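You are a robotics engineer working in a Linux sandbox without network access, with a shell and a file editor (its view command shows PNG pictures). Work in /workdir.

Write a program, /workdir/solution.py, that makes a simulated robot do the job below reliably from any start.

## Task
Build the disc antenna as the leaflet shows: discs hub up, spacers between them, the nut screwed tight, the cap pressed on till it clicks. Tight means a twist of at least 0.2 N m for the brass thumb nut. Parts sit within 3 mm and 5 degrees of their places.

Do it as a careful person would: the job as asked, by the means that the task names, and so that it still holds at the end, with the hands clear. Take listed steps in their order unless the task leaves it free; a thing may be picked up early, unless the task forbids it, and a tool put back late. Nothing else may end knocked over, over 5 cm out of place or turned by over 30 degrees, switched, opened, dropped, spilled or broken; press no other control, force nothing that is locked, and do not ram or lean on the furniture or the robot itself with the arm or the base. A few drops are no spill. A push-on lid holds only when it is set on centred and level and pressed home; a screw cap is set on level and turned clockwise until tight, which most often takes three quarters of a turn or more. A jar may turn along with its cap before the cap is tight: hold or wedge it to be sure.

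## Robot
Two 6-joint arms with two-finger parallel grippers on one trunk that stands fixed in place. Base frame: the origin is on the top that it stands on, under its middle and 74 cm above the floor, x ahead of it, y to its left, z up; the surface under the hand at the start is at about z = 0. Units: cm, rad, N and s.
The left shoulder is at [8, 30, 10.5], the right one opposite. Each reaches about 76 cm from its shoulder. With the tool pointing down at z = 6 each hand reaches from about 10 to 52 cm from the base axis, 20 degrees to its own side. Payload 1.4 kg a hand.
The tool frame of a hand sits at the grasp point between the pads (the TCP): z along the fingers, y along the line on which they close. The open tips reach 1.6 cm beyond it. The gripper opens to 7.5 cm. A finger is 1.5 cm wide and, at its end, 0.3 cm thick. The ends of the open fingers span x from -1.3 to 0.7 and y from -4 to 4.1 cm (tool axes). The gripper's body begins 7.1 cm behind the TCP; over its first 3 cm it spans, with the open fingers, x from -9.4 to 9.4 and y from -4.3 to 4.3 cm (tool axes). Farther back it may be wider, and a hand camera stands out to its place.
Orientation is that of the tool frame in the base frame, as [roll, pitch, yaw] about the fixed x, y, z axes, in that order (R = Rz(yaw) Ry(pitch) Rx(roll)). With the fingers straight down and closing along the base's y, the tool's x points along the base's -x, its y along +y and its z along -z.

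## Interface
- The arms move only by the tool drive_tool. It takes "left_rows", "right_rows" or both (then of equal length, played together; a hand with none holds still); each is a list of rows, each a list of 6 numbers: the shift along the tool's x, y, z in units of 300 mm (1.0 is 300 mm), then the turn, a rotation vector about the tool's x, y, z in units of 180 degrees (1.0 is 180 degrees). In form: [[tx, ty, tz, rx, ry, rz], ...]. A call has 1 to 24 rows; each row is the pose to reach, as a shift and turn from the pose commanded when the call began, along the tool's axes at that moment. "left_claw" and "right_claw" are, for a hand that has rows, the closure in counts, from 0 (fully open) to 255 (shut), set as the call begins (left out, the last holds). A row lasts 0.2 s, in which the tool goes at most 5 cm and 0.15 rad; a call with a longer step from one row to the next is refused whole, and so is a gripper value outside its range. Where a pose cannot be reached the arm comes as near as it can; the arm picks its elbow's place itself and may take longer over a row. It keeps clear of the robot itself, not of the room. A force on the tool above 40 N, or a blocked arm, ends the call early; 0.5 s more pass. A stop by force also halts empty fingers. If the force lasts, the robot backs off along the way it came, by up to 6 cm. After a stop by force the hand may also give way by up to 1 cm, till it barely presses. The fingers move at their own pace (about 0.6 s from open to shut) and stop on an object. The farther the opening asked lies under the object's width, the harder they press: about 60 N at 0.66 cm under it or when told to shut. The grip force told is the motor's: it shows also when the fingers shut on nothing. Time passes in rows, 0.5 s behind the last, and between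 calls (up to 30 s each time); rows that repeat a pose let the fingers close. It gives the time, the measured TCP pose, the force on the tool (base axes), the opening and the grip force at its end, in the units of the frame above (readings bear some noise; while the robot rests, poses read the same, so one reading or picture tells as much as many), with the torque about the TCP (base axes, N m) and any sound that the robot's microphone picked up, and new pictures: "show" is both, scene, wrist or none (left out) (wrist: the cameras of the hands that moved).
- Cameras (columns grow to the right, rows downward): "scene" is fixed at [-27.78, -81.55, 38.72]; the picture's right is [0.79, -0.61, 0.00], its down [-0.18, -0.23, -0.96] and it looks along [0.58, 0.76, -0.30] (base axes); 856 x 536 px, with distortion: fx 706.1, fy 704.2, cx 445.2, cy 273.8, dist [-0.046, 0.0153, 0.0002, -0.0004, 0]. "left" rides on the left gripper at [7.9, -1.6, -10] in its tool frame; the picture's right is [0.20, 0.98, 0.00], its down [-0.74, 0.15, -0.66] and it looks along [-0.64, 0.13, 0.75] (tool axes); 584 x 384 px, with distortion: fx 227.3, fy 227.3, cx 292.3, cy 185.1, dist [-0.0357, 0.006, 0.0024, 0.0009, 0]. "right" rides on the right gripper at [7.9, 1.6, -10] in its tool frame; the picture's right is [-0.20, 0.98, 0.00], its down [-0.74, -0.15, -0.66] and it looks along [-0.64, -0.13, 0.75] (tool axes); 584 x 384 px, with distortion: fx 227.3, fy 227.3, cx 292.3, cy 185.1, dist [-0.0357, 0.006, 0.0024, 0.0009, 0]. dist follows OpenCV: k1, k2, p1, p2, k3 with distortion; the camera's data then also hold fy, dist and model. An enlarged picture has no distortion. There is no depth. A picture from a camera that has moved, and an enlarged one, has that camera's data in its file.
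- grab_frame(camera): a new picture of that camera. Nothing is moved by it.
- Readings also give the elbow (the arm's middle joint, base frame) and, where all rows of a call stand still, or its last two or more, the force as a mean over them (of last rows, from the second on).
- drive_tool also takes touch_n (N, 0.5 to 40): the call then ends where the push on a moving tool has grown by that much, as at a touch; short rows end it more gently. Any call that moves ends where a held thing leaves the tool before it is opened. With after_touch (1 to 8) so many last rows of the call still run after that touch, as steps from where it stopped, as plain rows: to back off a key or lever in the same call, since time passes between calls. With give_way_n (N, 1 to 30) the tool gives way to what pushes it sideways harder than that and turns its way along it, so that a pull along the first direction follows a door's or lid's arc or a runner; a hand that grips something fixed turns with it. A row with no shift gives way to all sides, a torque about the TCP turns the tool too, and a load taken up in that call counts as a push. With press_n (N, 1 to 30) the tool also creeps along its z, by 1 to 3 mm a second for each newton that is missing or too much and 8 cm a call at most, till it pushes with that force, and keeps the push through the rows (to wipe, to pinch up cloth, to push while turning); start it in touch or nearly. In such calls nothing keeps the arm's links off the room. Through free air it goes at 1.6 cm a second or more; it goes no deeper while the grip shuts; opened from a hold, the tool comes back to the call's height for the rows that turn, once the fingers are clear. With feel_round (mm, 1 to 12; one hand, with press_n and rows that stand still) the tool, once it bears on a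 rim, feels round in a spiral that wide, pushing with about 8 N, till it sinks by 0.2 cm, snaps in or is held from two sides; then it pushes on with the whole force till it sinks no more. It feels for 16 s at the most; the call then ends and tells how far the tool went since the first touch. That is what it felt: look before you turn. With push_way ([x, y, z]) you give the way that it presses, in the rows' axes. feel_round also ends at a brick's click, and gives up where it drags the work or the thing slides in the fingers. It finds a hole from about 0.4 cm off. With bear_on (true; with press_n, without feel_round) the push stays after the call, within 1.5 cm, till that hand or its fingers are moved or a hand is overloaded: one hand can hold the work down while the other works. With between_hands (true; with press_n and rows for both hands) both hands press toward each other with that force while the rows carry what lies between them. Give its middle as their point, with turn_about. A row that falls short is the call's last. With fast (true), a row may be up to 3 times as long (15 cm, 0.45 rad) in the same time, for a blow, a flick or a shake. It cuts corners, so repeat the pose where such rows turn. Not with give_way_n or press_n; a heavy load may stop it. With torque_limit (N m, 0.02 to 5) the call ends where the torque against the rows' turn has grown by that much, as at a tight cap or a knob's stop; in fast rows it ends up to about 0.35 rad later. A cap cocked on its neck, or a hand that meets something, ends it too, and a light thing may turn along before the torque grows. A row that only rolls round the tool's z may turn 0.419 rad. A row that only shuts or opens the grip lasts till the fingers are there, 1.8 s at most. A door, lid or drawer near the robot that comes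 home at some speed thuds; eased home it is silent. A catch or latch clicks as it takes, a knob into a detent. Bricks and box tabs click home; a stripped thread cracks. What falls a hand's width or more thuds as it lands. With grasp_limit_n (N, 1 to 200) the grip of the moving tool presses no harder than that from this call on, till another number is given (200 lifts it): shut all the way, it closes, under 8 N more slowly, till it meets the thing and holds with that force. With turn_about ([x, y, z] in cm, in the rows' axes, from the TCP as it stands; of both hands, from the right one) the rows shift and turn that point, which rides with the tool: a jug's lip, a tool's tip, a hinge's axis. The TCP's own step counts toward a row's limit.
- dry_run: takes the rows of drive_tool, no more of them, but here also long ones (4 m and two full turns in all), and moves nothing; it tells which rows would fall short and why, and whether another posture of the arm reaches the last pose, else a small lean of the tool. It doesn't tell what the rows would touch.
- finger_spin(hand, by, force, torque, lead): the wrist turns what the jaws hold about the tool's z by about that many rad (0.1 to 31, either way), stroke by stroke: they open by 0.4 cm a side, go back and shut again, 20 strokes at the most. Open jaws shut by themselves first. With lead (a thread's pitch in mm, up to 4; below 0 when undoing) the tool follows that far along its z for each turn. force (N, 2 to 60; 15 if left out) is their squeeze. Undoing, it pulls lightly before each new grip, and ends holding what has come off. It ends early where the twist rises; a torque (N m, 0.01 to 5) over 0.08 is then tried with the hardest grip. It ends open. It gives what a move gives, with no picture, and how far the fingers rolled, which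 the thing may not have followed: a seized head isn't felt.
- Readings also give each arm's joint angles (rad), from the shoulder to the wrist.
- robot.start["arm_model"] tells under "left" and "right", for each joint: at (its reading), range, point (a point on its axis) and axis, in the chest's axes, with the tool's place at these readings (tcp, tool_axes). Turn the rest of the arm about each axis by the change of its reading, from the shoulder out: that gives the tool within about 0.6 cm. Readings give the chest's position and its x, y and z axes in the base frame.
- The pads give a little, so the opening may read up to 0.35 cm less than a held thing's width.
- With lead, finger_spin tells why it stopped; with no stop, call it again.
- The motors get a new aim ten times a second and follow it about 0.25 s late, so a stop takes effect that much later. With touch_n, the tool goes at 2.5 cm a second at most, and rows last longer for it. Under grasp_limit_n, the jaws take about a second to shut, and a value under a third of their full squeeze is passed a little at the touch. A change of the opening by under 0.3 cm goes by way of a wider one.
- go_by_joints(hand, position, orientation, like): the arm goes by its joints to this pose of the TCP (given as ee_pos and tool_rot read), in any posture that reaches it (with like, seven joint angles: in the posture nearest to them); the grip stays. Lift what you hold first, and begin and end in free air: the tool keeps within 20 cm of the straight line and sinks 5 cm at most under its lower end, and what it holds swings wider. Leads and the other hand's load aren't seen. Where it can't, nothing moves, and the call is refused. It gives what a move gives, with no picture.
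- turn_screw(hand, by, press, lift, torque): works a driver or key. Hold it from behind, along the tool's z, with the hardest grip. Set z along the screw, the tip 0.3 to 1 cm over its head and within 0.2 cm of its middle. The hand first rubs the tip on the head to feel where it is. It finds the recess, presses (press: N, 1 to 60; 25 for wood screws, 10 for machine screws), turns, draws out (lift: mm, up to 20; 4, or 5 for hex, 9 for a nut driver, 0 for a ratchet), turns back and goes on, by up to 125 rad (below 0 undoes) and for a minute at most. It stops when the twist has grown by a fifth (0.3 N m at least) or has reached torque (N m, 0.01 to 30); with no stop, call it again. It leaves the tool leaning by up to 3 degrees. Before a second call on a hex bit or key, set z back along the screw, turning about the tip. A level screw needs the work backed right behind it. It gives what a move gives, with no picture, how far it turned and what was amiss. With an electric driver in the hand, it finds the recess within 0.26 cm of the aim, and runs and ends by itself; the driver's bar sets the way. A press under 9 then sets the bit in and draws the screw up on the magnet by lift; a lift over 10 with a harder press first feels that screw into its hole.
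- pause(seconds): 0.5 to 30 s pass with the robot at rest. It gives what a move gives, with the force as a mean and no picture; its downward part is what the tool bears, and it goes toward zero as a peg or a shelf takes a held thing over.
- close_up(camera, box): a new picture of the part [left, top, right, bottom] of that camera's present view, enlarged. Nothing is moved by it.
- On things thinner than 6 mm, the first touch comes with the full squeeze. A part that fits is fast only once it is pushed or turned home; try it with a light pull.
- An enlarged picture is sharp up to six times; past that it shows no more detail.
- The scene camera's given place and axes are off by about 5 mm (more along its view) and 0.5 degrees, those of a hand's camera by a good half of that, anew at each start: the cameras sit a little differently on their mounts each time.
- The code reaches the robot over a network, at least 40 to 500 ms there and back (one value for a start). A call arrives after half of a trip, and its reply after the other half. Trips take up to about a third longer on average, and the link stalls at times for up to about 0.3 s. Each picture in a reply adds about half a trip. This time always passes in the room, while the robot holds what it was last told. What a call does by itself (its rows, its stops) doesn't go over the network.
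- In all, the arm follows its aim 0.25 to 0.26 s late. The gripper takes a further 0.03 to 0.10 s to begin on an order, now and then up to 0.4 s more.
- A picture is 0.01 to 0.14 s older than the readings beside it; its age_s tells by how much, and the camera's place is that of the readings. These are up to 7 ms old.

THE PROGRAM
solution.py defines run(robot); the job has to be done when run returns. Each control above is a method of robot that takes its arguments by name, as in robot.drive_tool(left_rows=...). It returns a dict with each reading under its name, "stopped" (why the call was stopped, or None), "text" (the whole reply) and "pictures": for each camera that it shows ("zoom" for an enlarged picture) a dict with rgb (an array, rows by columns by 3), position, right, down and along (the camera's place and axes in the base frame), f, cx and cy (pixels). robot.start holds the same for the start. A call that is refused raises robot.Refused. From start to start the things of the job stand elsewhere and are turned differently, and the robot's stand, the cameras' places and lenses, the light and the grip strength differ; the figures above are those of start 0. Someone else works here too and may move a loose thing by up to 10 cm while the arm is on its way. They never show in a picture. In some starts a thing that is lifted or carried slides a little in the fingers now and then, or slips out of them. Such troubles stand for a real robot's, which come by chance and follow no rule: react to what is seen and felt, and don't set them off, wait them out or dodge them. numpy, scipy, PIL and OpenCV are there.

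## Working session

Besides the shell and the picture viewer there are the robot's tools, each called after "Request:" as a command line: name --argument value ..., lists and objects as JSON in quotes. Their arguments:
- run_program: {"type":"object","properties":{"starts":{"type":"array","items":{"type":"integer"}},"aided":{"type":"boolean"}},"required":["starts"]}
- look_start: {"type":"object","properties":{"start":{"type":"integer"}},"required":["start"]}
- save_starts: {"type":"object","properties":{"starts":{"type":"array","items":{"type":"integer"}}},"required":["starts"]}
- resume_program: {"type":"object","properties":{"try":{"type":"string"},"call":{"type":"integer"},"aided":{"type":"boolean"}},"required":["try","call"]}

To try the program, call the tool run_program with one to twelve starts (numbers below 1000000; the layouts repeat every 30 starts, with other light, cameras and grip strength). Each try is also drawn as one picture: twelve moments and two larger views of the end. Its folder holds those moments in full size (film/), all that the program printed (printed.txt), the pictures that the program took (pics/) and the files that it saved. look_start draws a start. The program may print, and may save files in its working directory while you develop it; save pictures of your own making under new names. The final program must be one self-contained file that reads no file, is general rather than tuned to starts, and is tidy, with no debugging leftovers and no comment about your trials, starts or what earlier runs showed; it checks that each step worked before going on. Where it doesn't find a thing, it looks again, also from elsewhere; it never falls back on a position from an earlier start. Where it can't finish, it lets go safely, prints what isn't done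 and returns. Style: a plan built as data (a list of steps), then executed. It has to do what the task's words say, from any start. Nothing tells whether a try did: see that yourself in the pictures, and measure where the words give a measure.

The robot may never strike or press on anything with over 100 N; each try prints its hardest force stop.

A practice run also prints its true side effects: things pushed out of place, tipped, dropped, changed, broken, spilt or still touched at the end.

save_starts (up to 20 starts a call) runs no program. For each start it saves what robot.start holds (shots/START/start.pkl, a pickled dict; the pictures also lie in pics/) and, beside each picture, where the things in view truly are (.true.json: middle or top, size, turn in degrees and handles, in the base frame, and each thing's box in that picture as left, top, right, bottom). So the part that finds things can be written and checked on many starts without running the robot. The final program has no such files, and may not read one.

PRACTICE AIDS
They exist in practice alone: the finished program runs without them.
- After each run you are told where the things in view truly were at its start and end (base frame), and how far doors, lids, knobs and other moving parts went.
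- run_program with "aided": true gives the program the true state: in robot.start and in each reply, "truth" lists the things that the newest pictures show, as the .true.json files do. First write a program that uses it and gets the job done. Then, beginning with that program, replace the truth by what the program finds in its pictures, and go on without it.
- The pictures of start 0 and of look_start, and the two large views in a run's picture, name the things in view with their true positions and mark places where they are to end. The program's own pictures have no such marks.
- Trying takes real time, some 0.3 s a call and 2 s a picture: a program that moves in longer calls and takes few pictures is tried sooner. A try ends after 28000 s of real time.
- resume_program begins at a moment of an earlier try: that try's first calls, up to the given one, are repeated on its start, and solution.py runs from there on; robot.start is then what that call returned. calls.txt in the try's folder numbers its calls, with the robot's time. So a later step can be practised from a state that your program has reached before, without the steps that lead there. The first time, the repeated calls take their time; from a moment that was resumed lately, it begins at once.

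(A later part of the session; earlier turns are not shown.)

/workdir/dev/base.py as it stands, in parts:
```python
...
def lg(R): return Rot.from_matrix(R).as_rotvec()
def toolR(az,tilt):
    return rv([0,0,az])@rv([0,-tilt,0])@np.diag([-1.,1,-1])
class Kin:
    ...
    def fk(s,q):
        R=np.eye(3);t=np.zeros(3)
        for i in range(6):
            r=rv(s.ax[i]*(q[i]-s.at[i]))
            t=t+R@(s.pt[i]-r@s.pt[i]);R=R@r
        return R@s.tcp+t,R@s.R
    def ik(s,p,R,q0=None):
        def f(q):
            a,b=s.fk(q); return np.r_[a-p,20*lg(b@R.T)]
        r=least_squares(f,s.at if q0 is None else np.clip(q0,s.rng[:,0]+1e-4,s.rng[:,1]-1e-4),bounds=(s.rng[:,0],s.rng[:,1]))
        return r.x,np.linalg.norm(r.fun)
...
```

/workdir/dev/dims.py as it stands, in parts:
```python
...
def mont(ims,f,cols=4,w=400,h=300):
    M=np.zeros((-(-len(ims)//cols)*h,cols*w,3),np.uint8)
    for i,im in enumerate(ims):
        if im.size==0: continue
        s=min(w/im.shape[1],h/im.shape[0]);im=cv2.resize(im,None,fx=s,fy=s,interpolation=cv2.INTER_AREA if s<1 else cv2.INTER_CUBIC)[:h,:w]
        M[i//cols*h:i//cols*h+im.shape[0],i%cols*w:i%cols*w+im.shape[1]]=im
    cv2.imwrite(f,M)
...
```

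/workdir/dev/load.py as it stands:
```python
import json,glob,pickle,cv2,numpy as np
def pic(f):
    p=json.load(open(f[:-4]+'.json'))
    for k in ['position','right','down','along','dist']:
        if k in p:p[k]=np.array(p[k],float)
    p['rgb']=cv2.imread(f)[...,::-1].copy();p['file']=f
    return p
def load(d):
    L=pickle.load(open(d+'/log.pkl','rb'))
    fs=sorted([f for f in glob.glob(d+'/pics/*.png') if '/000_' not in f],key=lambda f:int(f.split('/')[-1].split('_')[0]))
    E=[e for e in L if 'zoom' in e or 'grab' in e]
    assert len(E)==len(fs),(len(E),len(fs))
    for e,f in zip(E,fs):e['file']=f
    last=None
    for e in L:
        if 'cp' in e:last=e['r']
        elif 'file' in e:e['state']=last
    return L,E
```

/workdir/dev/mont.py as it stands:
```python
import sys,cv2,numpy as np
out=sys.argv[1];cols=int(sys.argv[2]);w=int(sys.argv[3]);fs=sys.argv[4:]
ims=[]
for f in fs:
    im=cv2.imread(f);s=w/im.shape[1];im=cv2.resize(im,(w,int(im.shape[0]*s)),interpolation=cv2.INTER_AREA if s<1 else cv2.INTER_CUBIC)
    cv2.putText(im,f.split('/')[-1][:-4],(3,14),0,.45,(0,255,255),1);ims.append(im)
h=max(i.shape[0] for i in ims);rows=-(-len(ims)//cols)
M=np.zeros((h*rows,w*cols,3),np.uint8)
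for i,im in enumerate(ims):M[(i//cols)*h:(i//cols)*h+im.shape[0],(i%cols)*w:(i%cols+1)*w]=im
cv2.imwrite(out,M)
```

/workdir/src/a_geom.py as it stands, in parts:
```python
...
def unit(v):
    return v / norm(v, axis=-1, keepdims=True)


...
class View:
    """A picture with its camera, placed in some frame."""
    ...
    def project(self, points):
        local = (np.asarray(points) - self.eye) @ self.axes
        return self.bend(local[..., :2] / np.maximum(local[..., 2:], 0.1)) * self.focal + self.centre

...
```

View /tmp/a.png

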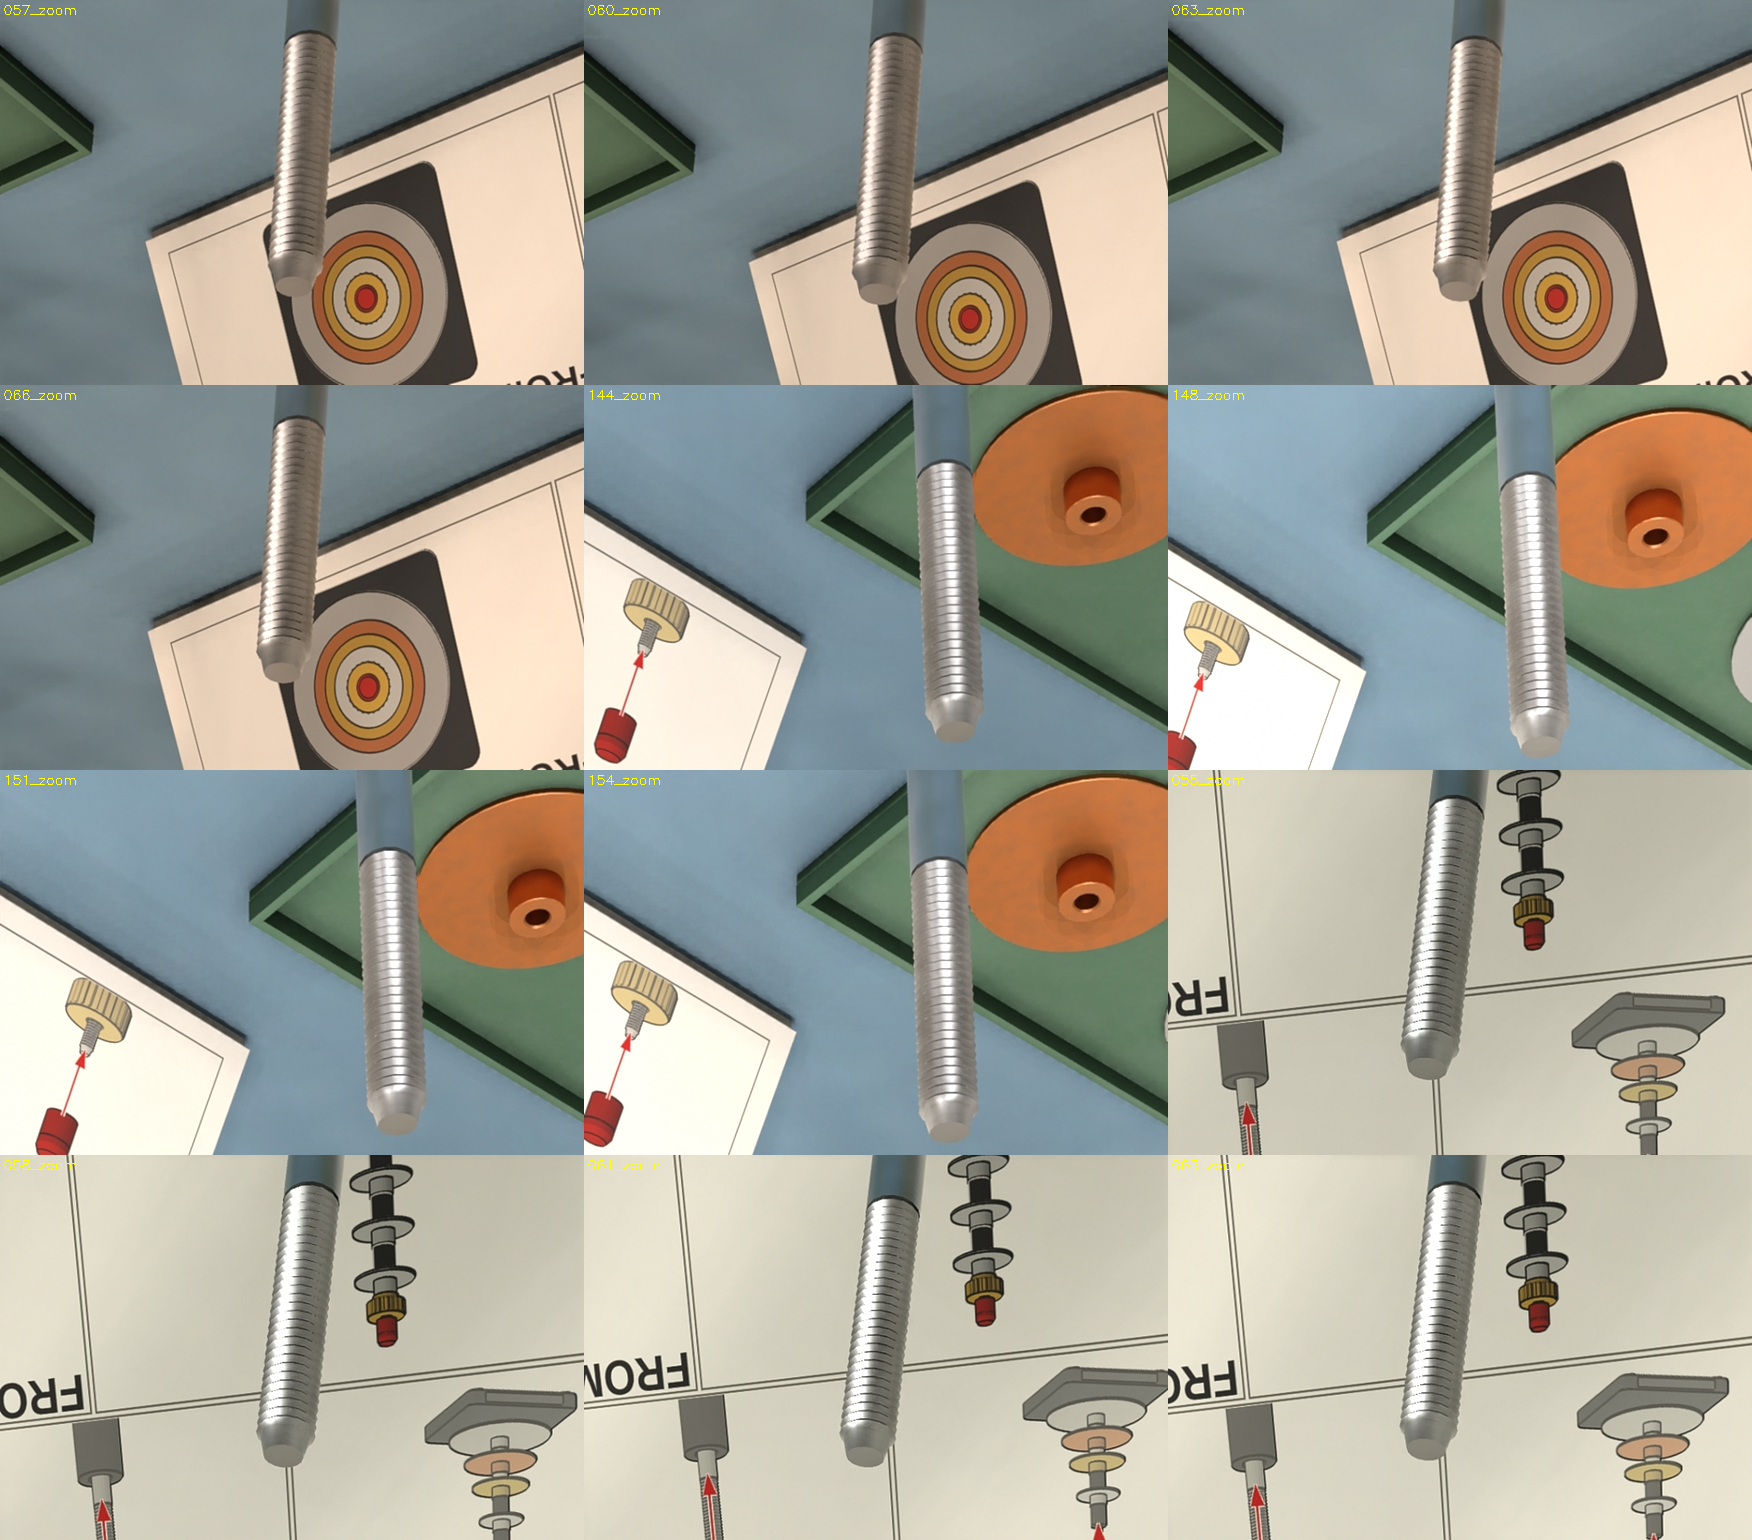

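```bash
cd /workdir && python - <<'E'
import cv2,numpy as np
a=cv2.imread('runs/009_start9/pics/144_zoom.png')[60:370,320:420]
b=cv2.imread('runs/009_start16/pics/055_zoom.png')[10:320,225:325]
c=cv2.imread('runs/009_start9/pics/057_zoom.png')[10:320,250:350]
d=cv2.imread('runs/009_start2/pics/055_zoom.png')
M=np.hstack([cv2.resize(x,None,fx=4,fy=4,interpolation=cv2.INTER_CUBIC) for x in (a,b,c)])
cv2.imwrite('/tmp/a.png',M)
E
cat runs/009_start9/pics/144_zoom.json; cat runs/009_start9/pics/143_right.json;  cat shots/9/pics/000_scene.true.json | head -60
```

```text
{"position": [21.65, -3.47, 28.35], "right": [-0.7167, 0.6883, 0.1121], "down": [0.2466, 0.0996, 0.964], "along": [0.6524, 0.7185, -0.2411], "f": 1327.2, "cx": 255.6, "cy": 760.9, "age_s": 0.121}{"position": [21.64, -3.5, 28.3], "right": [-0.7166, 0.6884, 0.1123], "down": [0.2461, 0.0987, 0.9642], "along": [0.6527, 0.7186, -0.2401], "f": 227.3, "cx": 292.3, "cy": 185.1, "fy": 227.3, "dist": [-0.0357, 0.006, 0.0024, 0.0009, 0], "model": "radial", "age_s": 0.13}{"time_s": 0.0, "things": [{"name": "antenna foot", "centre": [28.7, 5.8, 10.4], "size": [11.0, 11.0, 20.7], "yaw": 148.0, "tilt": 0, "foot_top_z": [0.0, 20.7], "box": [440, 171, 541, 339]}, {"name": "large silver disc", "centre": [35.0, 35.4, 1.0], "size": [9.6, 9.6, 1.2], "yaw": -83.0, "tilt": 0, "foot_top_z": [0.4, 1.6], "box": [469, 253, 523, 269]}, {"name": "short white spacer", "centre": [24.7, -17.1, 1.0], "size": [1.5, 1.5, 1.1], "yaw": -180.0, "tilt": 0, "foot_top_z": [0.4, 1.5], "box": [488, 380, 502, 396]}, {"name": "copper disc", "centre": [37.4, 25.0, 1.0], "size": [6.8, 6.8, 1.2], "yaw": -83.0, "tilt": 0, "foot_top_z": [0.4, 1.6], "box": [501, 270, 543, 283]}, {"name": "short white spacer", "centre": [24.1, -25.8, 1.0], "size": [1.5, 1.5,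 1.1], "yaw": -91.0, "tilt": 0, "foot_top_z": [0.4, 1.5], "box": [498, 420, 514, 438]}, {"name": "gold disc", "centre": [23.3, 35.2, 1.0], "size": [5.4, 5.4, 1.2], "yaw": -83.0, "tilt": 0, "foot_top_z": [0.4, 1.6], "box": [415, 255, 446, 267]}, {"name": "long black spacer", "centre": [24.0, -32.8, 1.4], "size": [1.5, 1.5, 2.0], "yaw": -91.0, "tilt": 0, "foot_top_z": [0.4, 2.4], "box": [512, 449, 531, 480]}, {"name": "small silver disc", "centre": [23.8, 23.0, 1.0], "size": [4.2, 4.2, 1.2], "yaw": -83.0, "tilt": 0, "foot_top_z": [0.4, 1.6], "box": [428, 274, 455, 287]}, {"name": "long black spacer", "centre": [30.8, -18.9, 1.4], "size": [1.5, 1.5, 2.0], "yaw": -91.0, "tilt": 0, "foot_top_z": [0.4, 2.4], "box": [548, 378, 564, 401]}, {"name": "small silver disc", "centre": [26.2, 29.0, 1.0], "size": [4.2, 4.2, 1.2], "yaw": -173.0, "tilt": 0, "foot_top_z": [0.4, 1.6], "box": [438, 264, 464, 275]}, {"name": "long black spacer", "centre": [30.7, -25.9, 1.4], "size": [1.5, 1.5, 2.0], "yaw": -91.0, "tilt": 0, "foot_top_z": [0.4, 2.4], "box": [566, 409, 583, 435]}, {"name": "small silver disc", "centre": [38.0, -19.1, 1.0], "size": [4.2, 4.2, 1.2], "yaw": 148.0, "tilt": 0, "foot_top_z": [0.4, 1.6], "box": [602, 383, 643, 405]}, {"name": "brass thumb nut", "centre": [38.7, -27.2, 1.1], "size": [2.6, 2.6, 1.4], "yaw": -91.0, "tilt": 0, "foot_top_z": [0.4, 1.8], "box": [645, 414, 675, 438]}, {"name": "red tip cap", "centre": [38.6, -33.4, 1.2], "size": [1.4, 1.4, 1.6], "yaw": -91.0, "tilt": 0, "foot_top_z": [0.4, 2.1], "box": [679, 449, 698, 473]}, {"name": "spacer tray", "centre": [31.9, -25.9, 0.6], "size": [23.0, 25.0, 1.1], "yaw": -91.0, "tilt": 0, "foot_top_z": [0.0, 1.1], "box": [443, 370, 776, 513]}, {"name": "disc tray", "centre": [30.2, 30.0, 0.6], "size": [23.0, 25.0, 1.1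], "yaw": -83.0, "tilt": 0, "foot_top_z": [0.0, 1.1], "box": [404, 247, 570, 298]}]}
```

View /tmp/a.png

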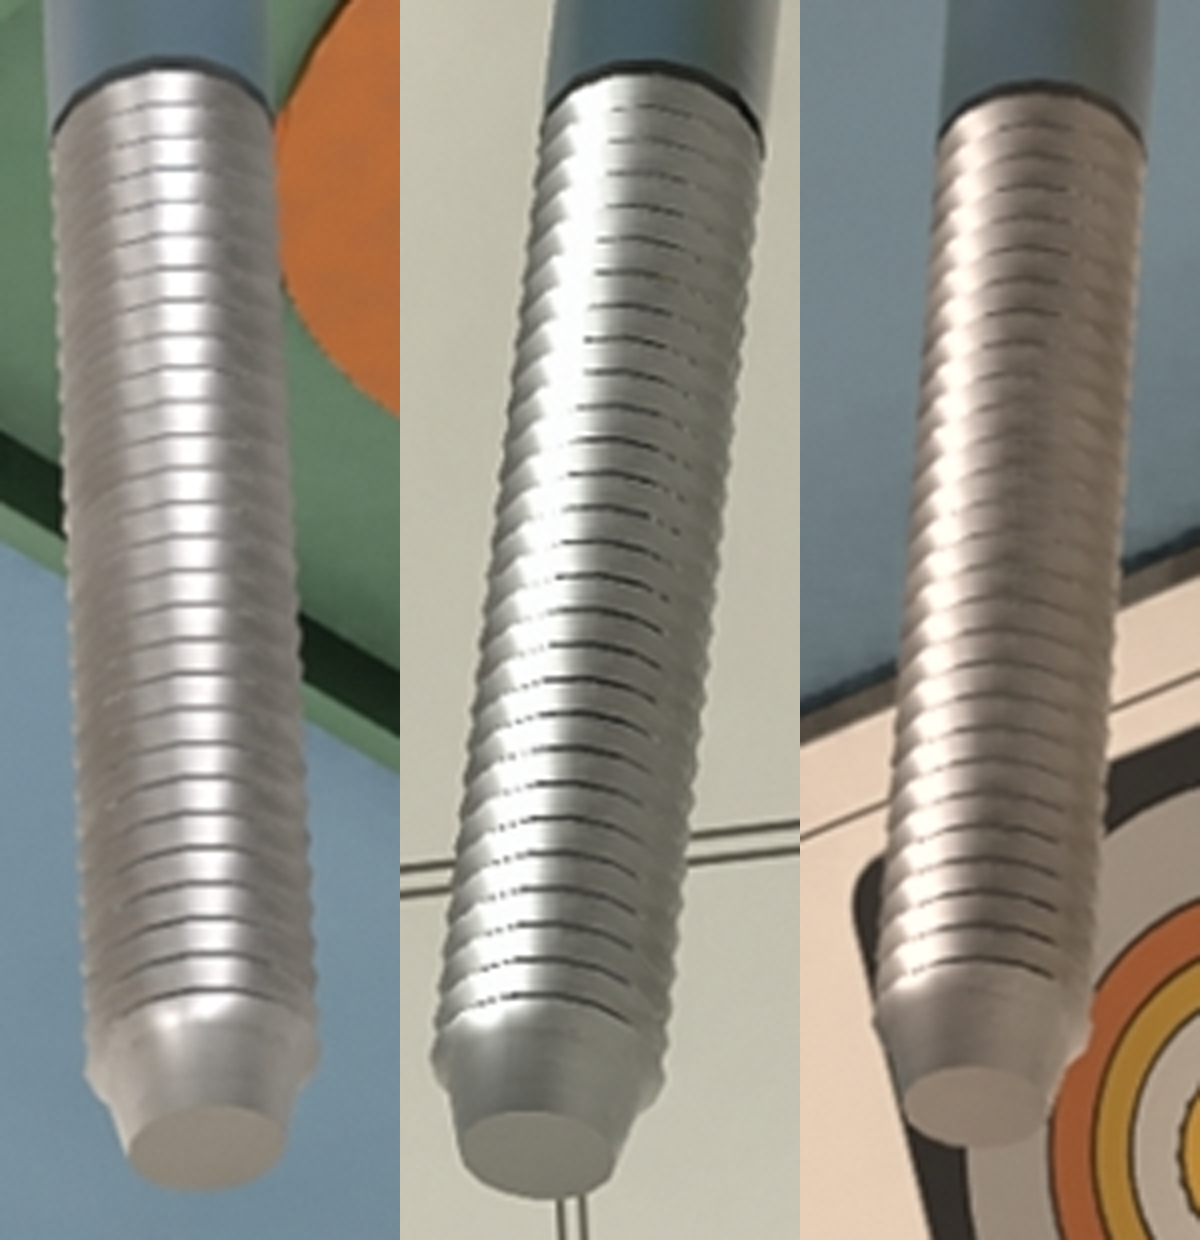

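```bash
cd /workdir && python - <<'E'
import sys;sys.path[:0]=['dev','src']
from load import *
from scipy.spatial.transform import Rotation as Rot
import os
fs=[]
for s in [9,16,2]:
    L,E=load(f'runs/009_start{s}')
    for i,e in enumerate(E):
        if 'zoom' in e and 'what' not in e: fs+= [E[i-1]['file'],e['file']]
os.system('python dev/mont.py /tmp/a.png 4 440 '+' '.join(fs[:12]))
np.set_printoptions(precision=3,suppress=True,linewidth=200)
for s in range(0,30,5):
    d=pickle.load(open(f'shots/{s}/start.pkl','rb'))
    for h in ['left','right']:
        p=d['pictures'][h];R=Rot.from_euler('xyz',d[h+'_tool_rot']).as_matrix()
        print(s,h,R.T@(np.array(p['position'])-d[h+'_ee_pos']),R.T@p['along'],R.T@p['right'],p['f'],p['cx'],p['cy'],p['dist'])
print(d.keys());print(d['text'])
E
```

```text
0 left [  7.789  -1.525 -10.062] [-0.644  0.135  0.753] [ 0.204  0.979 -0.   ] 227.3 292.3 185.1 [-0.036  0.006  0.002  0.001  0.   ]
0 right [  7.883   1.598 -10.104] [-0.645 -0.132  0.753] [-0.203  0.979 -0.002] 227.3 292.3 185.1 [-0.036  0.006  0.002  0.001  0.   ]
5 left [  7.773  -1.559 -10.045] [-0.643  0.134  0.754] [ 0.203  0.979 -0.001] 227.3 292.3 185.1 [-0.036  0.006  0.002  0.001  0.   ]
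5 right [  7.903   1.618 -10.074] [-0.644 -0.133  0.754] [-0.203  0.979 -0.   ] 227.3 292.3 185.1 [-0.036  0.006  0.002  0.001  0.   ]
10 left [  7.957  -1.611 -10.022] [-0.643  0.132  0.754] [0.202 0.979 0.002] 227.3 292.3 185.1 [-0.036  0.006  0.002  0.001  0.   ]
10 right [  7.807   1.624 -10.074] [-0.643 -0.134  0.754] [-0.203  0.979  0.001] 227.3 292.3 185.1 [-0.036  0.006  0.002  0.001  0.   ]
15 left [  7.723  -1.65  -10.051] [-0.644  0.132  0.754] [0.203 0.979 0.001] 227.3 292.3 185.1 [-0.036  0.006  0.002  0.001  0.   ]
15 right [  7.913   1.648 -10.115] [-0.644 -0.135  0.753] [-0.203  0.979  0.001] 227.3 292.3 185.1 [-0.036  0.006  0.002  0.001  0.   ]
20 left [  8.003  -1.647 -10.059] [-0.643  0.132  0.755] [0.202 0.979 0.002] 227.3 292.3 185.1 [-0.036  0.006  0.002  0.001  0.   ]
20 right [  7.82    1.634 -10.06 ] [-0.642 -0.134  0.754] [-0.204  0.979  0.   ] 227.3 292.3 185.1 [-0.036  0.006  0.002  0.001  0.   ]
25 left [  7.821  -1.774 -10.027] [-0.641  0.134  0.755] [ 0.204  0.979 -0.001] 227.3 292.3 185.1 [-0.036  0.006  0.002  0.001  0.   ]
25 right [  7.903   1.688 -10.097] [-0.641 -0.133  0.756] [-0.203  0.979  0.   ] 227.3 292.3 185.1 [-0.036  0.006  0.002  0.001  0.   ]
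dict_keys(['stopped', 'text', 't', 'left_ee_pos', 'left_tool_rot', 'left_force', 'left_wrist_torque', 'left_width', 'left_grasp_force', 'left_joint angles', 'left_elbow', 'right_ee_pos', 'right_tool_rot', 'right_force', 'right_wrist_torque', 'right_width', 'right_grasp_force', 'right_joint angles', 'right_elbow', 'chest position', 'chest axes', 'pictures', 'arm_model'])
t: 0.0
left_ee_pos: [39.91, 29.64, 13.09]
left_tool_rot: [-3.131, 0.007, -3.135]
left_force: [-0.9, 0.2, -0.3]
left_wrist_torque: [-0.01, -0.06, -0.02]
left_width: 7.5
left_grasp_force: 0.1
left_joint angles: [0.003, 0.433, 0.0, 1.274, 1.429, 1.56, 0.012]
left_elbow: [18.97, 30.0, 34.51]
right_ee_pos: [39.98, -29.66, 13.06]
right_tool_rot: [3.133, 0.009, 3.133]
right_force: [-1.2, 0.1, -0.3]
right_wrist_torque: [-0.01, -0.02, 0.01]
right_width: 7.51
right_grasp_force: 0.1
right_joint angles: [0.003, 0.433, 0.0, 1.272, 1.428, 1.562, 0.012]
right_elbow: [19.28, -29.95, 34.58]
chest position: [-0.0, 0.01, 10.5]
chest axes: [[1.0, 0.0, 0.0], [0.0, 1.0, 0.0], [0.0, 0.0, 1.0]]
```

View /tmp/a.png

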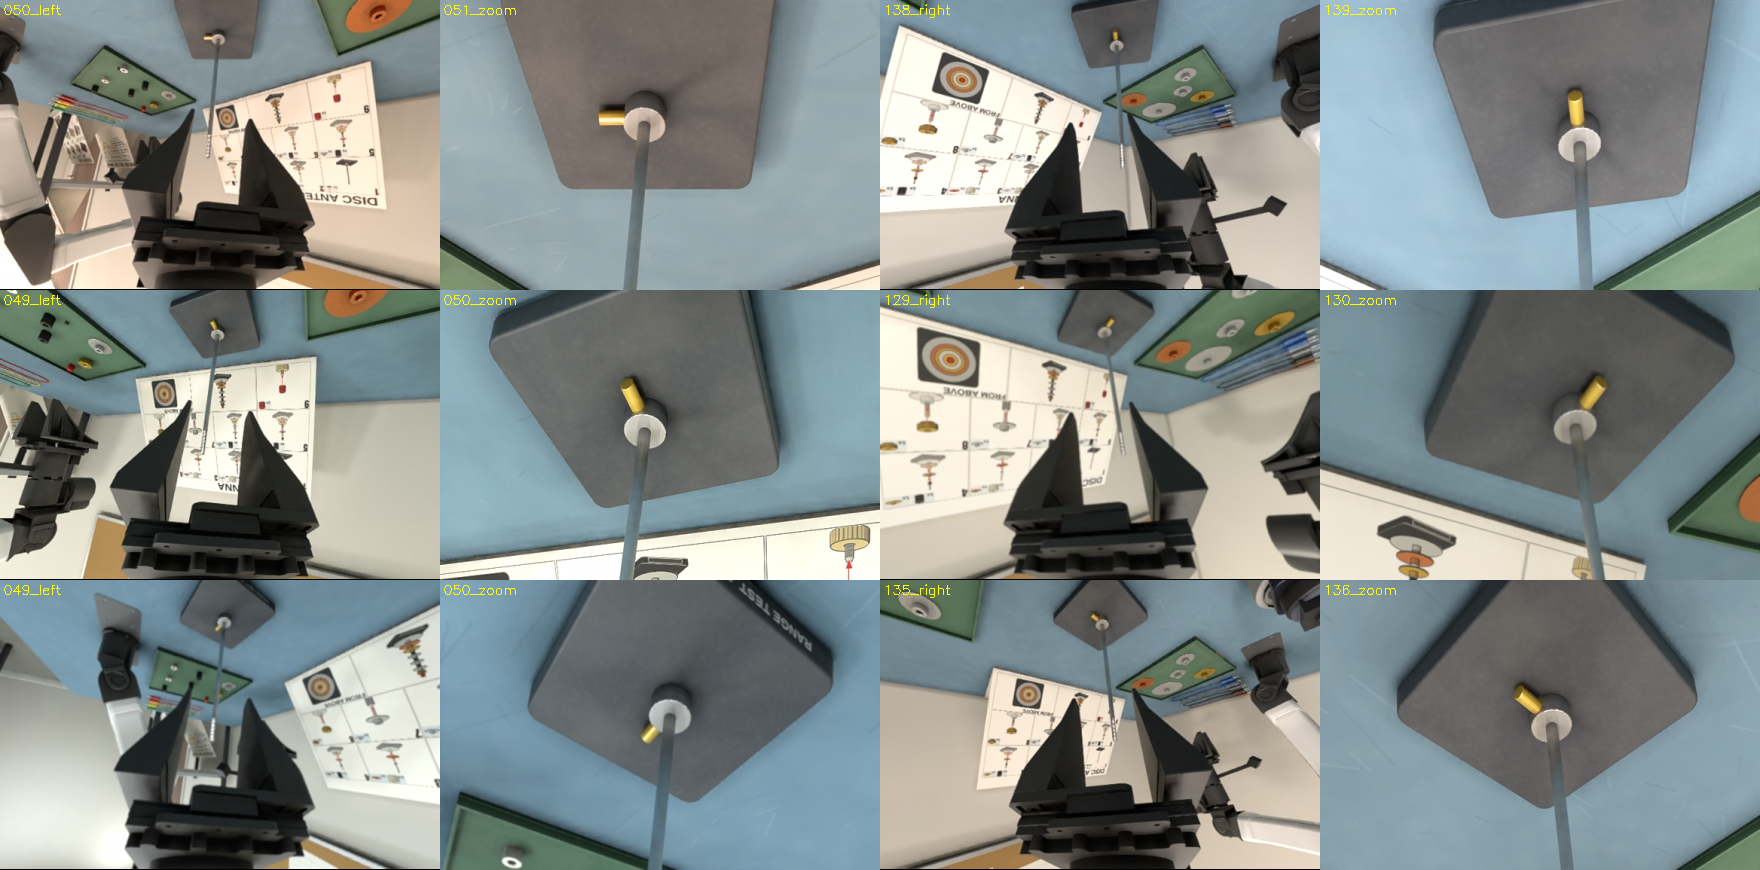

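```bash
cd /workdir && python - <<'E'
import sys;sys.path[:0]=['dev','src']
from load import *
from base import Kin,lg
from scipy.spatial.transform import Rotation as Rot
np.set_printoptions(precision=3,suppress=True,linewidth=200)
for run in ['009_start9','010_start2']:
  L,E=load('runs/'+run)
  M=pickle.load(open('shots/%s/start.pkl'%run.split('start')[1],'rb'))['arm_model']
  for h in ['left','right']:
    K=Kin(M[h]);A=[];B=[]
    for e in E:
        if e.get('grab')==h:
            p=pic(e['file']);d=e['state'];R=Rot.from_euler('xyz',d[h+'_tool_rot']).as_matrix()
            q=np.array(d[h+'_joint angles'])[[0,1,3,4,5,6]];fp,fR=K.fk(q)
            A.append(np.r_[R.T@(p['position']-d[h+'_ee_pos']),R.T@p['along'],R.T@p['right']])
            B.append(np.r_[fR.T@(p['position']-fp),fR.T@p['along'],fp-d[h+'_ee_pos'],np.degrees(lg(fR@R.T))])
    A=np.array(A);B=np.array(B)
    print(run,h,len(A));print(A.mean(0),A.std(0));print(B.mean(0),B.std(0))
    if len(A)<5: print(A)
print(M['right'])
E
grep -n "" runs/009_start9/calls.txt | head -8; python - <<'E'
import pickle
L=pickle.load(open('/workdir/runs/009_start9/log.pkl','rb'))
print(L[1]['r']['text']);print(L[1]['r'].keys())
E
```

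```text
009_start9 left 18
[ 7.746 -1.668 -9.919 -0.645  0.133  0.752  0.202  0.979  0.001] [0.08  0.13  0.095 0.004 0.005 0.004 0.007 0.001 0.003]
[ 7.747 -1.676 -9.92  -0.645  0.133  0.752  0.007  0.004  0.002 -0.001 -0.009 -0.007] [0.079 0.126 0.087 0.005 0.005 0.004 0.02  0.017 0.025 0.066 0.056 0.063]
009_start9 right 21
[ 7.79   1.66  -9.999 -0.645 -0.133  0.753 -0.202  0.979  0.   ] [0.105 0.096 0.096 0.006 0.006 0.005 0.007 0.001 0.003]
[  7.791   1.664 -10.     -0.645  -0.133   0.753   0.002   0.001   0.002  -0.004  -0.005   0.   ] [0.11  0.094 0.098 0.006 0.006 0.005 0.026 0.015 0.03  0.056 0.06  0.049]
010_start2 left 3
[  7.865  -1.496 -10.033  -0.643   0.133   0.755   0.202   0.979  -0.001] [0.01  0.011 0.013 0.    0.001 0.    0.001 0.    0.   ]
[  7.857  -1.499 -10.033  -0.643   0.133   0.754  -0.004  -0.018  -0.008  -0.058  -0.002  -0.009] [0.012 0.002 0.016 0.001 0.    0.001 0.01  0.014 0.014 0.037 0.043 0.118]
[[  7.854  -1.487 -10.015  -0.643   0.133   0.754   0.202   0.979  -0.001]
 [  7.862  -1.511 -10.037  -0.642   0.134   0.755   0.203   0.979  -0.001]
 [  7.879  -1.49  -10.046  -0.643   0.132   0.754   0.201   0.98   -0.   ]]
010_start2 right 3
[  7.838   1.702 -10.099  -0.642  -0.134   0.754  -0.203   0.979   0.001] [0.016 0.005 0.013 0.001 0.    0.    0.    0.    0.   ]
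[  7.836   1.701 -10.099  -0.643  -0.135   0.754   0.003   0.007  -0.004   0.024   0.025   0.053] [0.007 0.004 0.008 0.    0.001 0.    0.014 0.011 0.009 0.019 0.055 0.027]
[[  7.826   1.709 -10.085  -0.642  -0.134   0.755  -0.203   0.979   0.002]
 [  7.862   1.699 -10.094  -0.643  -0.135   0.754  -0.204   0.979   0.001]
 [  7.827   1.698 -10.117  -0.642  -0.134   0.755  -0.203   0.979   0.001]]
{'at': [0.00436, 0.43389, 0.0, 1.27112, 1.43012, 1.56294, 0.01309], 'range': [[-2.58309, 3.01942], [-1.53589, 2.05949], [0.0, 0.0], [0.03491, 3.05433], [-1.53589, 1.53589], [0.03491, 3.10669], [-2.05949, 2.05949]], 'point': [[6.0, -30.0, -4.09], [8.0, -29.99, 0.0], [8.0, -29.99, 0.0], [19.1, -29.94, 23.96], [44.18, -29.83, 26.62], [48.18, -29.81, 19.25], [44.25, -29.8, 15.69]], 'axis': [[0.0, 0.0, 1.0], [-0.0044, 1.0, 0.0], [0.0, 0.0, 0.0], [-0.0044, 1.0, 0.0], [-0.0044, 1.0, 0.0], [-1.0, -0.0044, -0.0064], [0.0064, 0.0079, -0.9999]], 'slides': [False, False, False, False, False, False, False], 'tcp': [39.94, -29.66, 2.56], 'tool_axes': [[-0.9999, 0.0087, -0.0063], [0.0087, 0.9999, 0.008], [0.0064, 0.0079, -0.9999]]}
1:1 1.2 s drive_tool
2:2 1.4 s grab_frame
3:3 3.0 s drive_tool
4:4 3.2 s grab_frame
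5:5 5.0 s drive_tool
6:6 5.2 s grab_frame
7:7 7.8 s drive_tool
8:8 8.0 s grab_frame
t: 1.2
left_ee_pos: [33.81, 29.87, 16.83]
left_tool_rot: [-3.135, 0.093, -3.133]
left_force: [4.0, -0.5, 2.8]
left_wrist_torque: [-0.07, -0.02, 0.04]
left_width: 0.01
left_grasp_force: 41.9
left_joint angles: [0.0, 0.12, 0.0, 1.513, 1.415, 1.564, 0.007]
left_elbow: [11.03, 29.96, 36.64]
right_ee_pos: [39.99, -29.64, 13.05]
right_tool_rot: [3.132, 0.007, 3.133]
right_force: [-0.5, 0.2, -0.9]
right_wrist_torque: [0.02, -0.02, -0.03]
right_width: 7.5
right_grasp_force: 0.1
right_joint angles: [0.005, 0.435, 0.0, 1.269, 1.429, 1.56, 0.014]
right_elbow: [18.86, -29.97, 34.64]
left joints allow a turn about the tool's z of: [2.094, -2.094]
chest position: [-0.01, 0.01, 10.49]
chest axes: [[1.0, 0.0, 0.0], [0.0, 1.0, 0.0], [0.0, 0.0, 1.0]]
dict_keys(['stopped', 'text', 't', 'left_ee_pos', 'left_tool_rot', 'left_force', 'left_wrist_torque', 'left_width', 'left_grasp_force', 'left_joint angles', 'left_elbow', 'right_ee_pos', 'right_tool_rot', 'right_force', 'right_wrist_torque', 'right_width', 'right_grasp_force', 'right_joint angles', 'right_elbow', "left joints allow a turn about the tool's z of", 'chest position', 'chest axes', 'truth'])
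```

```bash
cd /workdir && cat > /tmp/k.py <<'E'
import sys;sys.path[:0]=['dev','src']
from base import *
import json
M=pickle.load(open('shots/0/start.pkl','rb'))['arm_model']
K=Kin(M['right'])
def ok(p,az,t):
    q0=np.array([np.arctan2(p[1]+30,p[0]-6),.6,.9,1.3,1.57,0])
    return K.ik(np.array(p,float),toolR(az,np.radians(t)),q0)[1]<.02
for z in [21.5,23.5,26]:
    print(z,[(r,next((t for t in range(0,80,2) if ok([6+r,-30,z],0,t)),None)) for r in range(20,62,4)])
for r in [22,28,34,40,46,52]:
    print(r,[(t,[a for a in (max([a for a in range(0,130,10) if all(ok([6+r,-30,20.5],np.radians(b),t) for b in range(0,a+1,10))],default=-1),)]) for t in (25,35,45,55,70)])
rs=[]
for s in range(30):
    T=json.load(open(f'shots/{s}/pics/000_scene.true.json'))['things']
    f=[t for t in T if 'foot' in t['name']]
    if f:
        c=f[0]['centre'];rs.append((s,c[0],c[1],round(np.hypot(c[0]-6,c[1]-30)),round(np.hypot(c[0]-6,c[1]+30))))
print(rs)
E
python /tmp/k.py
```

```text
21.5 [(20, 12), (24, 10), (28, 10), (32, 12), (36, 14), (40, 18), (44, 22), (48, 28), (52, 36), (56, 44), (60, 52)]
23.5 [(20, 16), (24, 16), (28, 16), (32, 16), (36, 18), (40, 22), (44, 26), (48, 32), (52, 40), (56, 46), (60, 54)]
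26 [(20, 24), (24, 22), (28, 20), (32, 22), (36, 24), (40, 26), (44, 30), (48, 36), (52, 44), (56, 50), (60, 58)]
22 [(25, [60]), (35, [60]), (45, [60]), (55, [50]), (70, [50])]
28 [(25, [70]), (35, [70]), (45, [70]), (55, [60]), (70, [60])]
34 [(25, [60]), (35, [70]), (45, [70]), (55, [70]), (70, [60])]
40 [(25, [50]), (35, [60]), (45, [70]), (55, [70]), (70, [70])]
46 [(25, [20]), (35, [50]), (45, [60]), (55, [60]), (70, [70])]
52 [(25, [-1]), (35, [10]), (45, [40]), (55, [50]), (70, [60])]
[(0, 18.3, -5.5, 38, 27), (1, 26.7, 1.8, 35, 38), (2, 21.3, -12.8, 45, 23), (3, 39.2, -9.9, 52, 39), (4, 39.3, -4.5, 48, 42), (5, 20.3, -7.5, 40, 27), (6, 36.7, -1.5, 44, 42), (7, 18.1, 13.3, 21, 45), (8, 17.3, 12.4, 21, 44), (9, 28.7, 5.8, 33, 42), (10, 19.7, 2.4, 31, 35), (11, 21.3, -11.1, 44, 24), (12, 21.3, 3.5, 31, 37), (13, 24.2, -5.0, 39, 31), (14, 38.0, 5.5, 40, 48), (15, 41.7, 5.2, 43, 50), (16, 42.0, 7.1, 43, 52), (17, 25.0, 1.8, 34, 37), (18, 13.8, 7.2, 24, 38), (19, 25.6, -8.4, 43, 29), (20, 27.4, -8.9, 44, 30), (21, 31.1, -0.2, 39, 39), (22, 16.9, -1.6, 33, 30), (23, 19.3, -5.6, 38, 28), (24, 17.2, 5.4, 27, 37), (25, 35.0, 3.2, 39, 44), (26, 22.4, -10.3, 44, 26), (27, 25.2, -11.0, 45, 27), (28, 20.0, -11.0, 43, 24), (29, 29.2, -13.3, 49, 29)]
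```

```bash
cd /workdir && cat > dev/tip.py <<'E'
from dims import *
def toolview(e,h):
    p=pic(e['file']);d=e['state'];R=Rotation.from_euler('xyz',d[h+'_tool_rot']).as_matrix()
    return View(p,R.T@(p['position']-d[h+'_ee_pos']),R.T@np.stack([p['right'],p['down'],p['along']],1)),d[h+'_width']
if __name__=='__main__':
  ims=[]
  for s in [2,7]:
    L,E=load(f'runs/010_start{s}')
    for e in E:
        if 'what' in e and e['what'][0]==0:
            v,w=toolview(e,e['zoom']);sg=e['what'][1]
            im=cv2.resize(np.clip(v.rgb[...,::-1]*1.6,0,255).astype(np.uint8),None,fx=2,fy=2,interpolation=cv2.INTER_CUBIC)
            for y in np.arange(0,1.01,.25):
                for z in np.arange(-.4,1.61,.5):
                    c=(v.project([.5,sg*(w/2+y),z])+.5)*2-.5;cv2.circle(im,tuple(np.int32(c)),2,(0,255,255) if y else (0,0,255),-1)
            ims.append(im[150:700,380:820])
  cv2.imwrite('/tmp/a.png',np.vstack([np.hstack(ims[:4]),np.hstack(ims[4:])]))
E
python dev/tip.py
```

```text
(no output)
```

View /tmp/a.png

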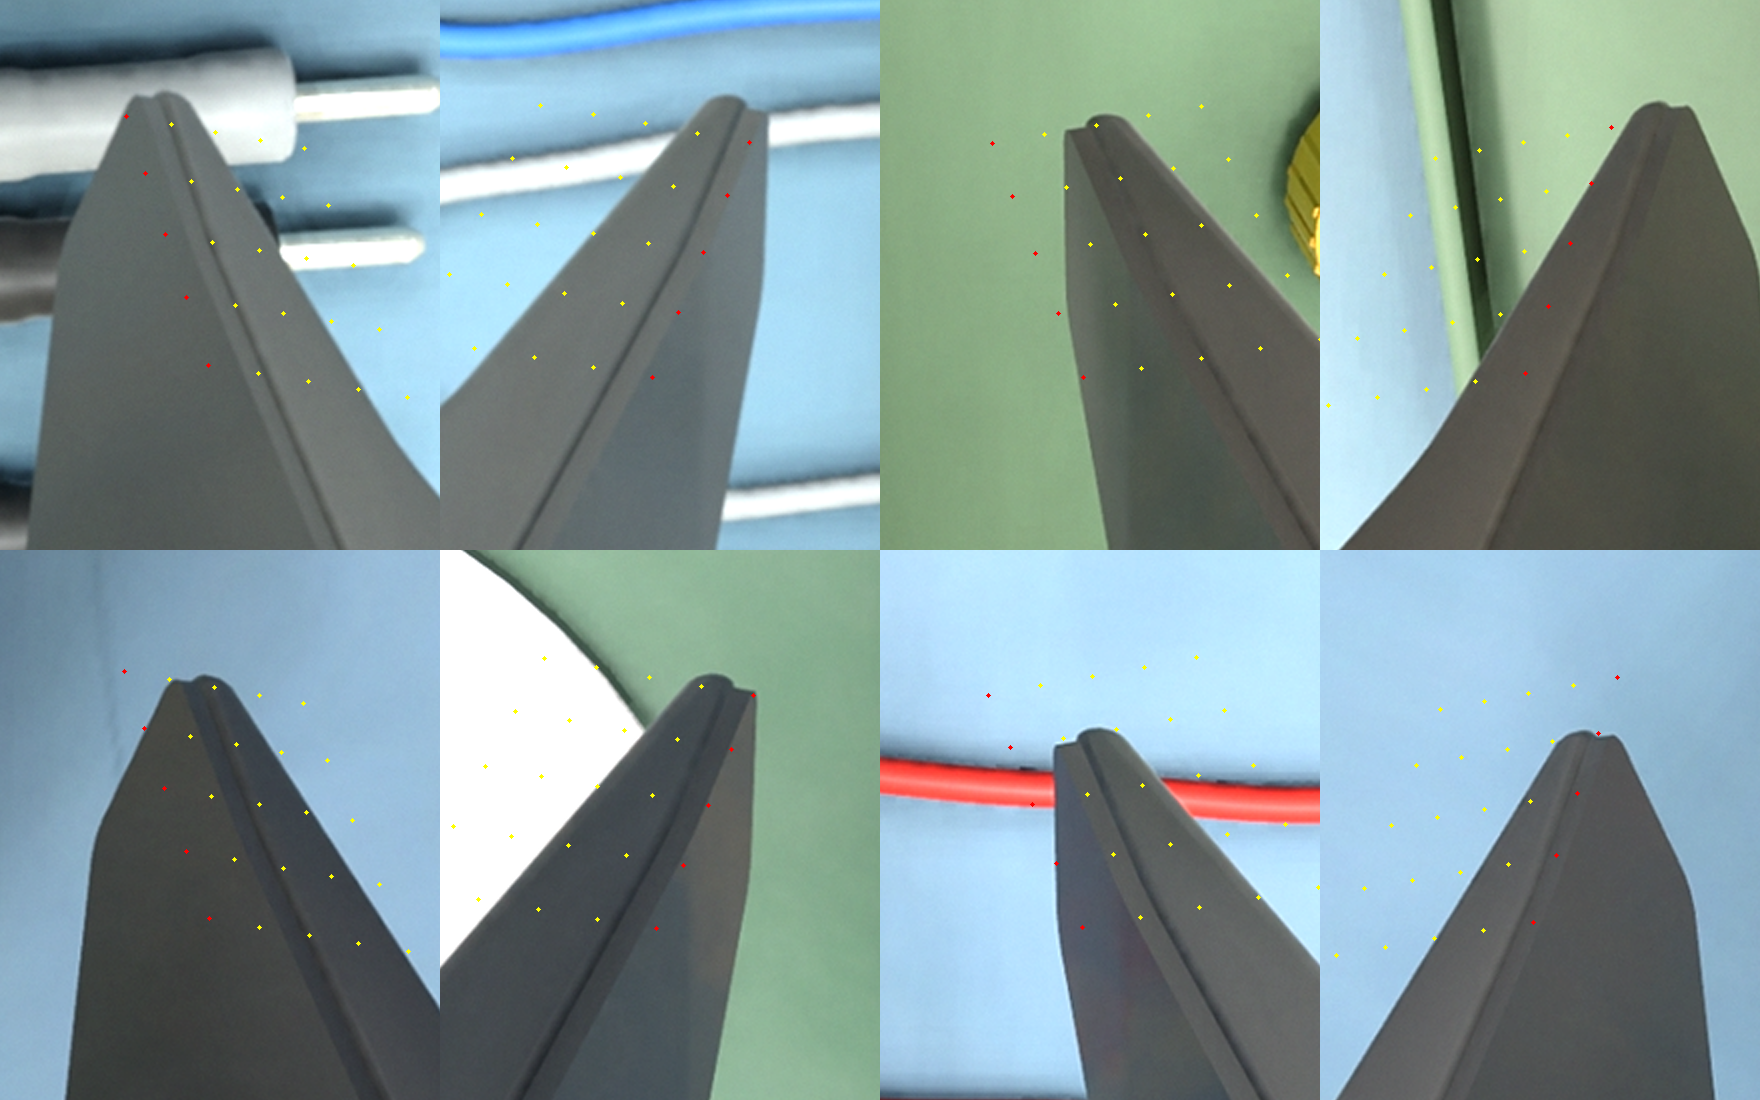

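```bash
cd /workdir && cat > dev/tip2.py <<'E'
from tip import *
picks=[dict(A=(137,97),B=(63,245),C=(27,548),D=(325,548),E=(185,100),F=(398,440)),
dict(A=(327,113),B=(323,290),C=(278,548),D=(115,548),E=(268,103),F=(0,398)),
dict(A=(185,130),B=(187,305),C=(228,548),E=(247,121),F=(440,340)),
dict(A=(370,107),B=(438,255),E=(315,110),F=(105,450)),
dict(A=(172,131),B=(95,290),C=(66,548),D=(362,548),E=(225,132),F=(440,452)),
dict(A=(316,142),B=(310,320),C=(270,548),D=(108,548),E=(255,131),F=(0,418)),
dict(A=(175,195),B=(178,370),C=(206,548),D=(350,548),E=(238,185),F=(440,422)),
dict(A=(297,187),B=(372,340),C=(394,548),D=(150,548),E=(240,192),F=(17,548))]
V=[]
for s in [2,7]:
    L,E=load(f'runs/010_start{s}')
    for e in E:
        if 'what' in e and e['what'][0]==0: V.append((*toolview(e,e['zoom']),e['what'][1]))
def pts(x): return dict(A=[x[0],0,x[1]],B=[x[2],0,x[3]],C=[x[4],0,-2],D=[x[5],0,-1],E=x[6:9],F=[x[9],x[10],-.5])
def f(x):
    P=pts(x);r=[]
    for i,((v,w,sg),pk) in enumerate(zip(V,picks)):
        sh=x[11+3*(i//2):14+3*(i//2)]
        px={k:v.project((np.array(p)+[0,3.75,0])*[1,sg,1]-sh) for k,p in P.items()}
        for k,c in pk.items():
            c=(np.array(c)+[380,150]+.5)/2-.5
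            if k in 'ABE': r+=list(px[k]-c)
            else:
                a=px[dict(C='B',D='A',F='E')[k]];d=unit(px[k]-a);r.append(d[0]*(c-a)[1]-d[1]*(c-a)[0])
    return np.r_[r,x[11:]/.2]
r=least_squares(f,np.r_[.5,1.6,-.5,.5,-2,.7,.5,.3,1.6,.6,.8,np.zeros(12)])
print({k:np.array(v) for k,v in pts(r.x).items()},r.x[11:].reshape(-1,3),r.fun)
E
python dev/tip2.py
```

```text
{'A': array([0.59 , 0.   , 1.395]), 'B': array([-0.463,  0.   ,  1.424]), 'C': array([-3.652,  0.   , -2.   ]), 'D': array([ 0.768,  0.   , -1.   ]), 'E': array([0.641, 0.262, 1.337]), 'F': array([ 0.688,  0.567, -0.5  ])} [[ 0.028 -0.035 -0.355]
 [ 0.156 -0.377 -0.342]
 [-0.18  -0.064  0.206]
 [-0.004 -0.177  0.491]] [-2.411 -2.364 -0.962 -1.025 -0.248  1.894  0.023 -0.515  2.861 -2.279  2.014 -2.178 -0.121 -2.179  2.593 -1.029  0.644  3.351 -0.253 -1.386 -0.263 -2.63   1.099 -2.844 -3.244  1.36  -0.739  1.902
 -0.541  2.464  0.655  3.729  1.765 -0.213 -1.704 -0.377 -3.13  -0.883  1.392  0.955  1.373 -0.687 -2.206  0.484 -1.289  1.81  -1.113  5.377 -1.319 -0.764 -0.943  0.268  0.57  -0.265  2.164  1.249
 -1.765 -1.302 -0.953  2.049  0.114 -0.379  0.333 -0.315  1.365 -2.844  1.044  0.796  0.64   0.142 -0.177 -1.775  0.782 -1.883 -1.711 -0.901 -0.318  1.03  -0.022 -0.887  2.456]
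```

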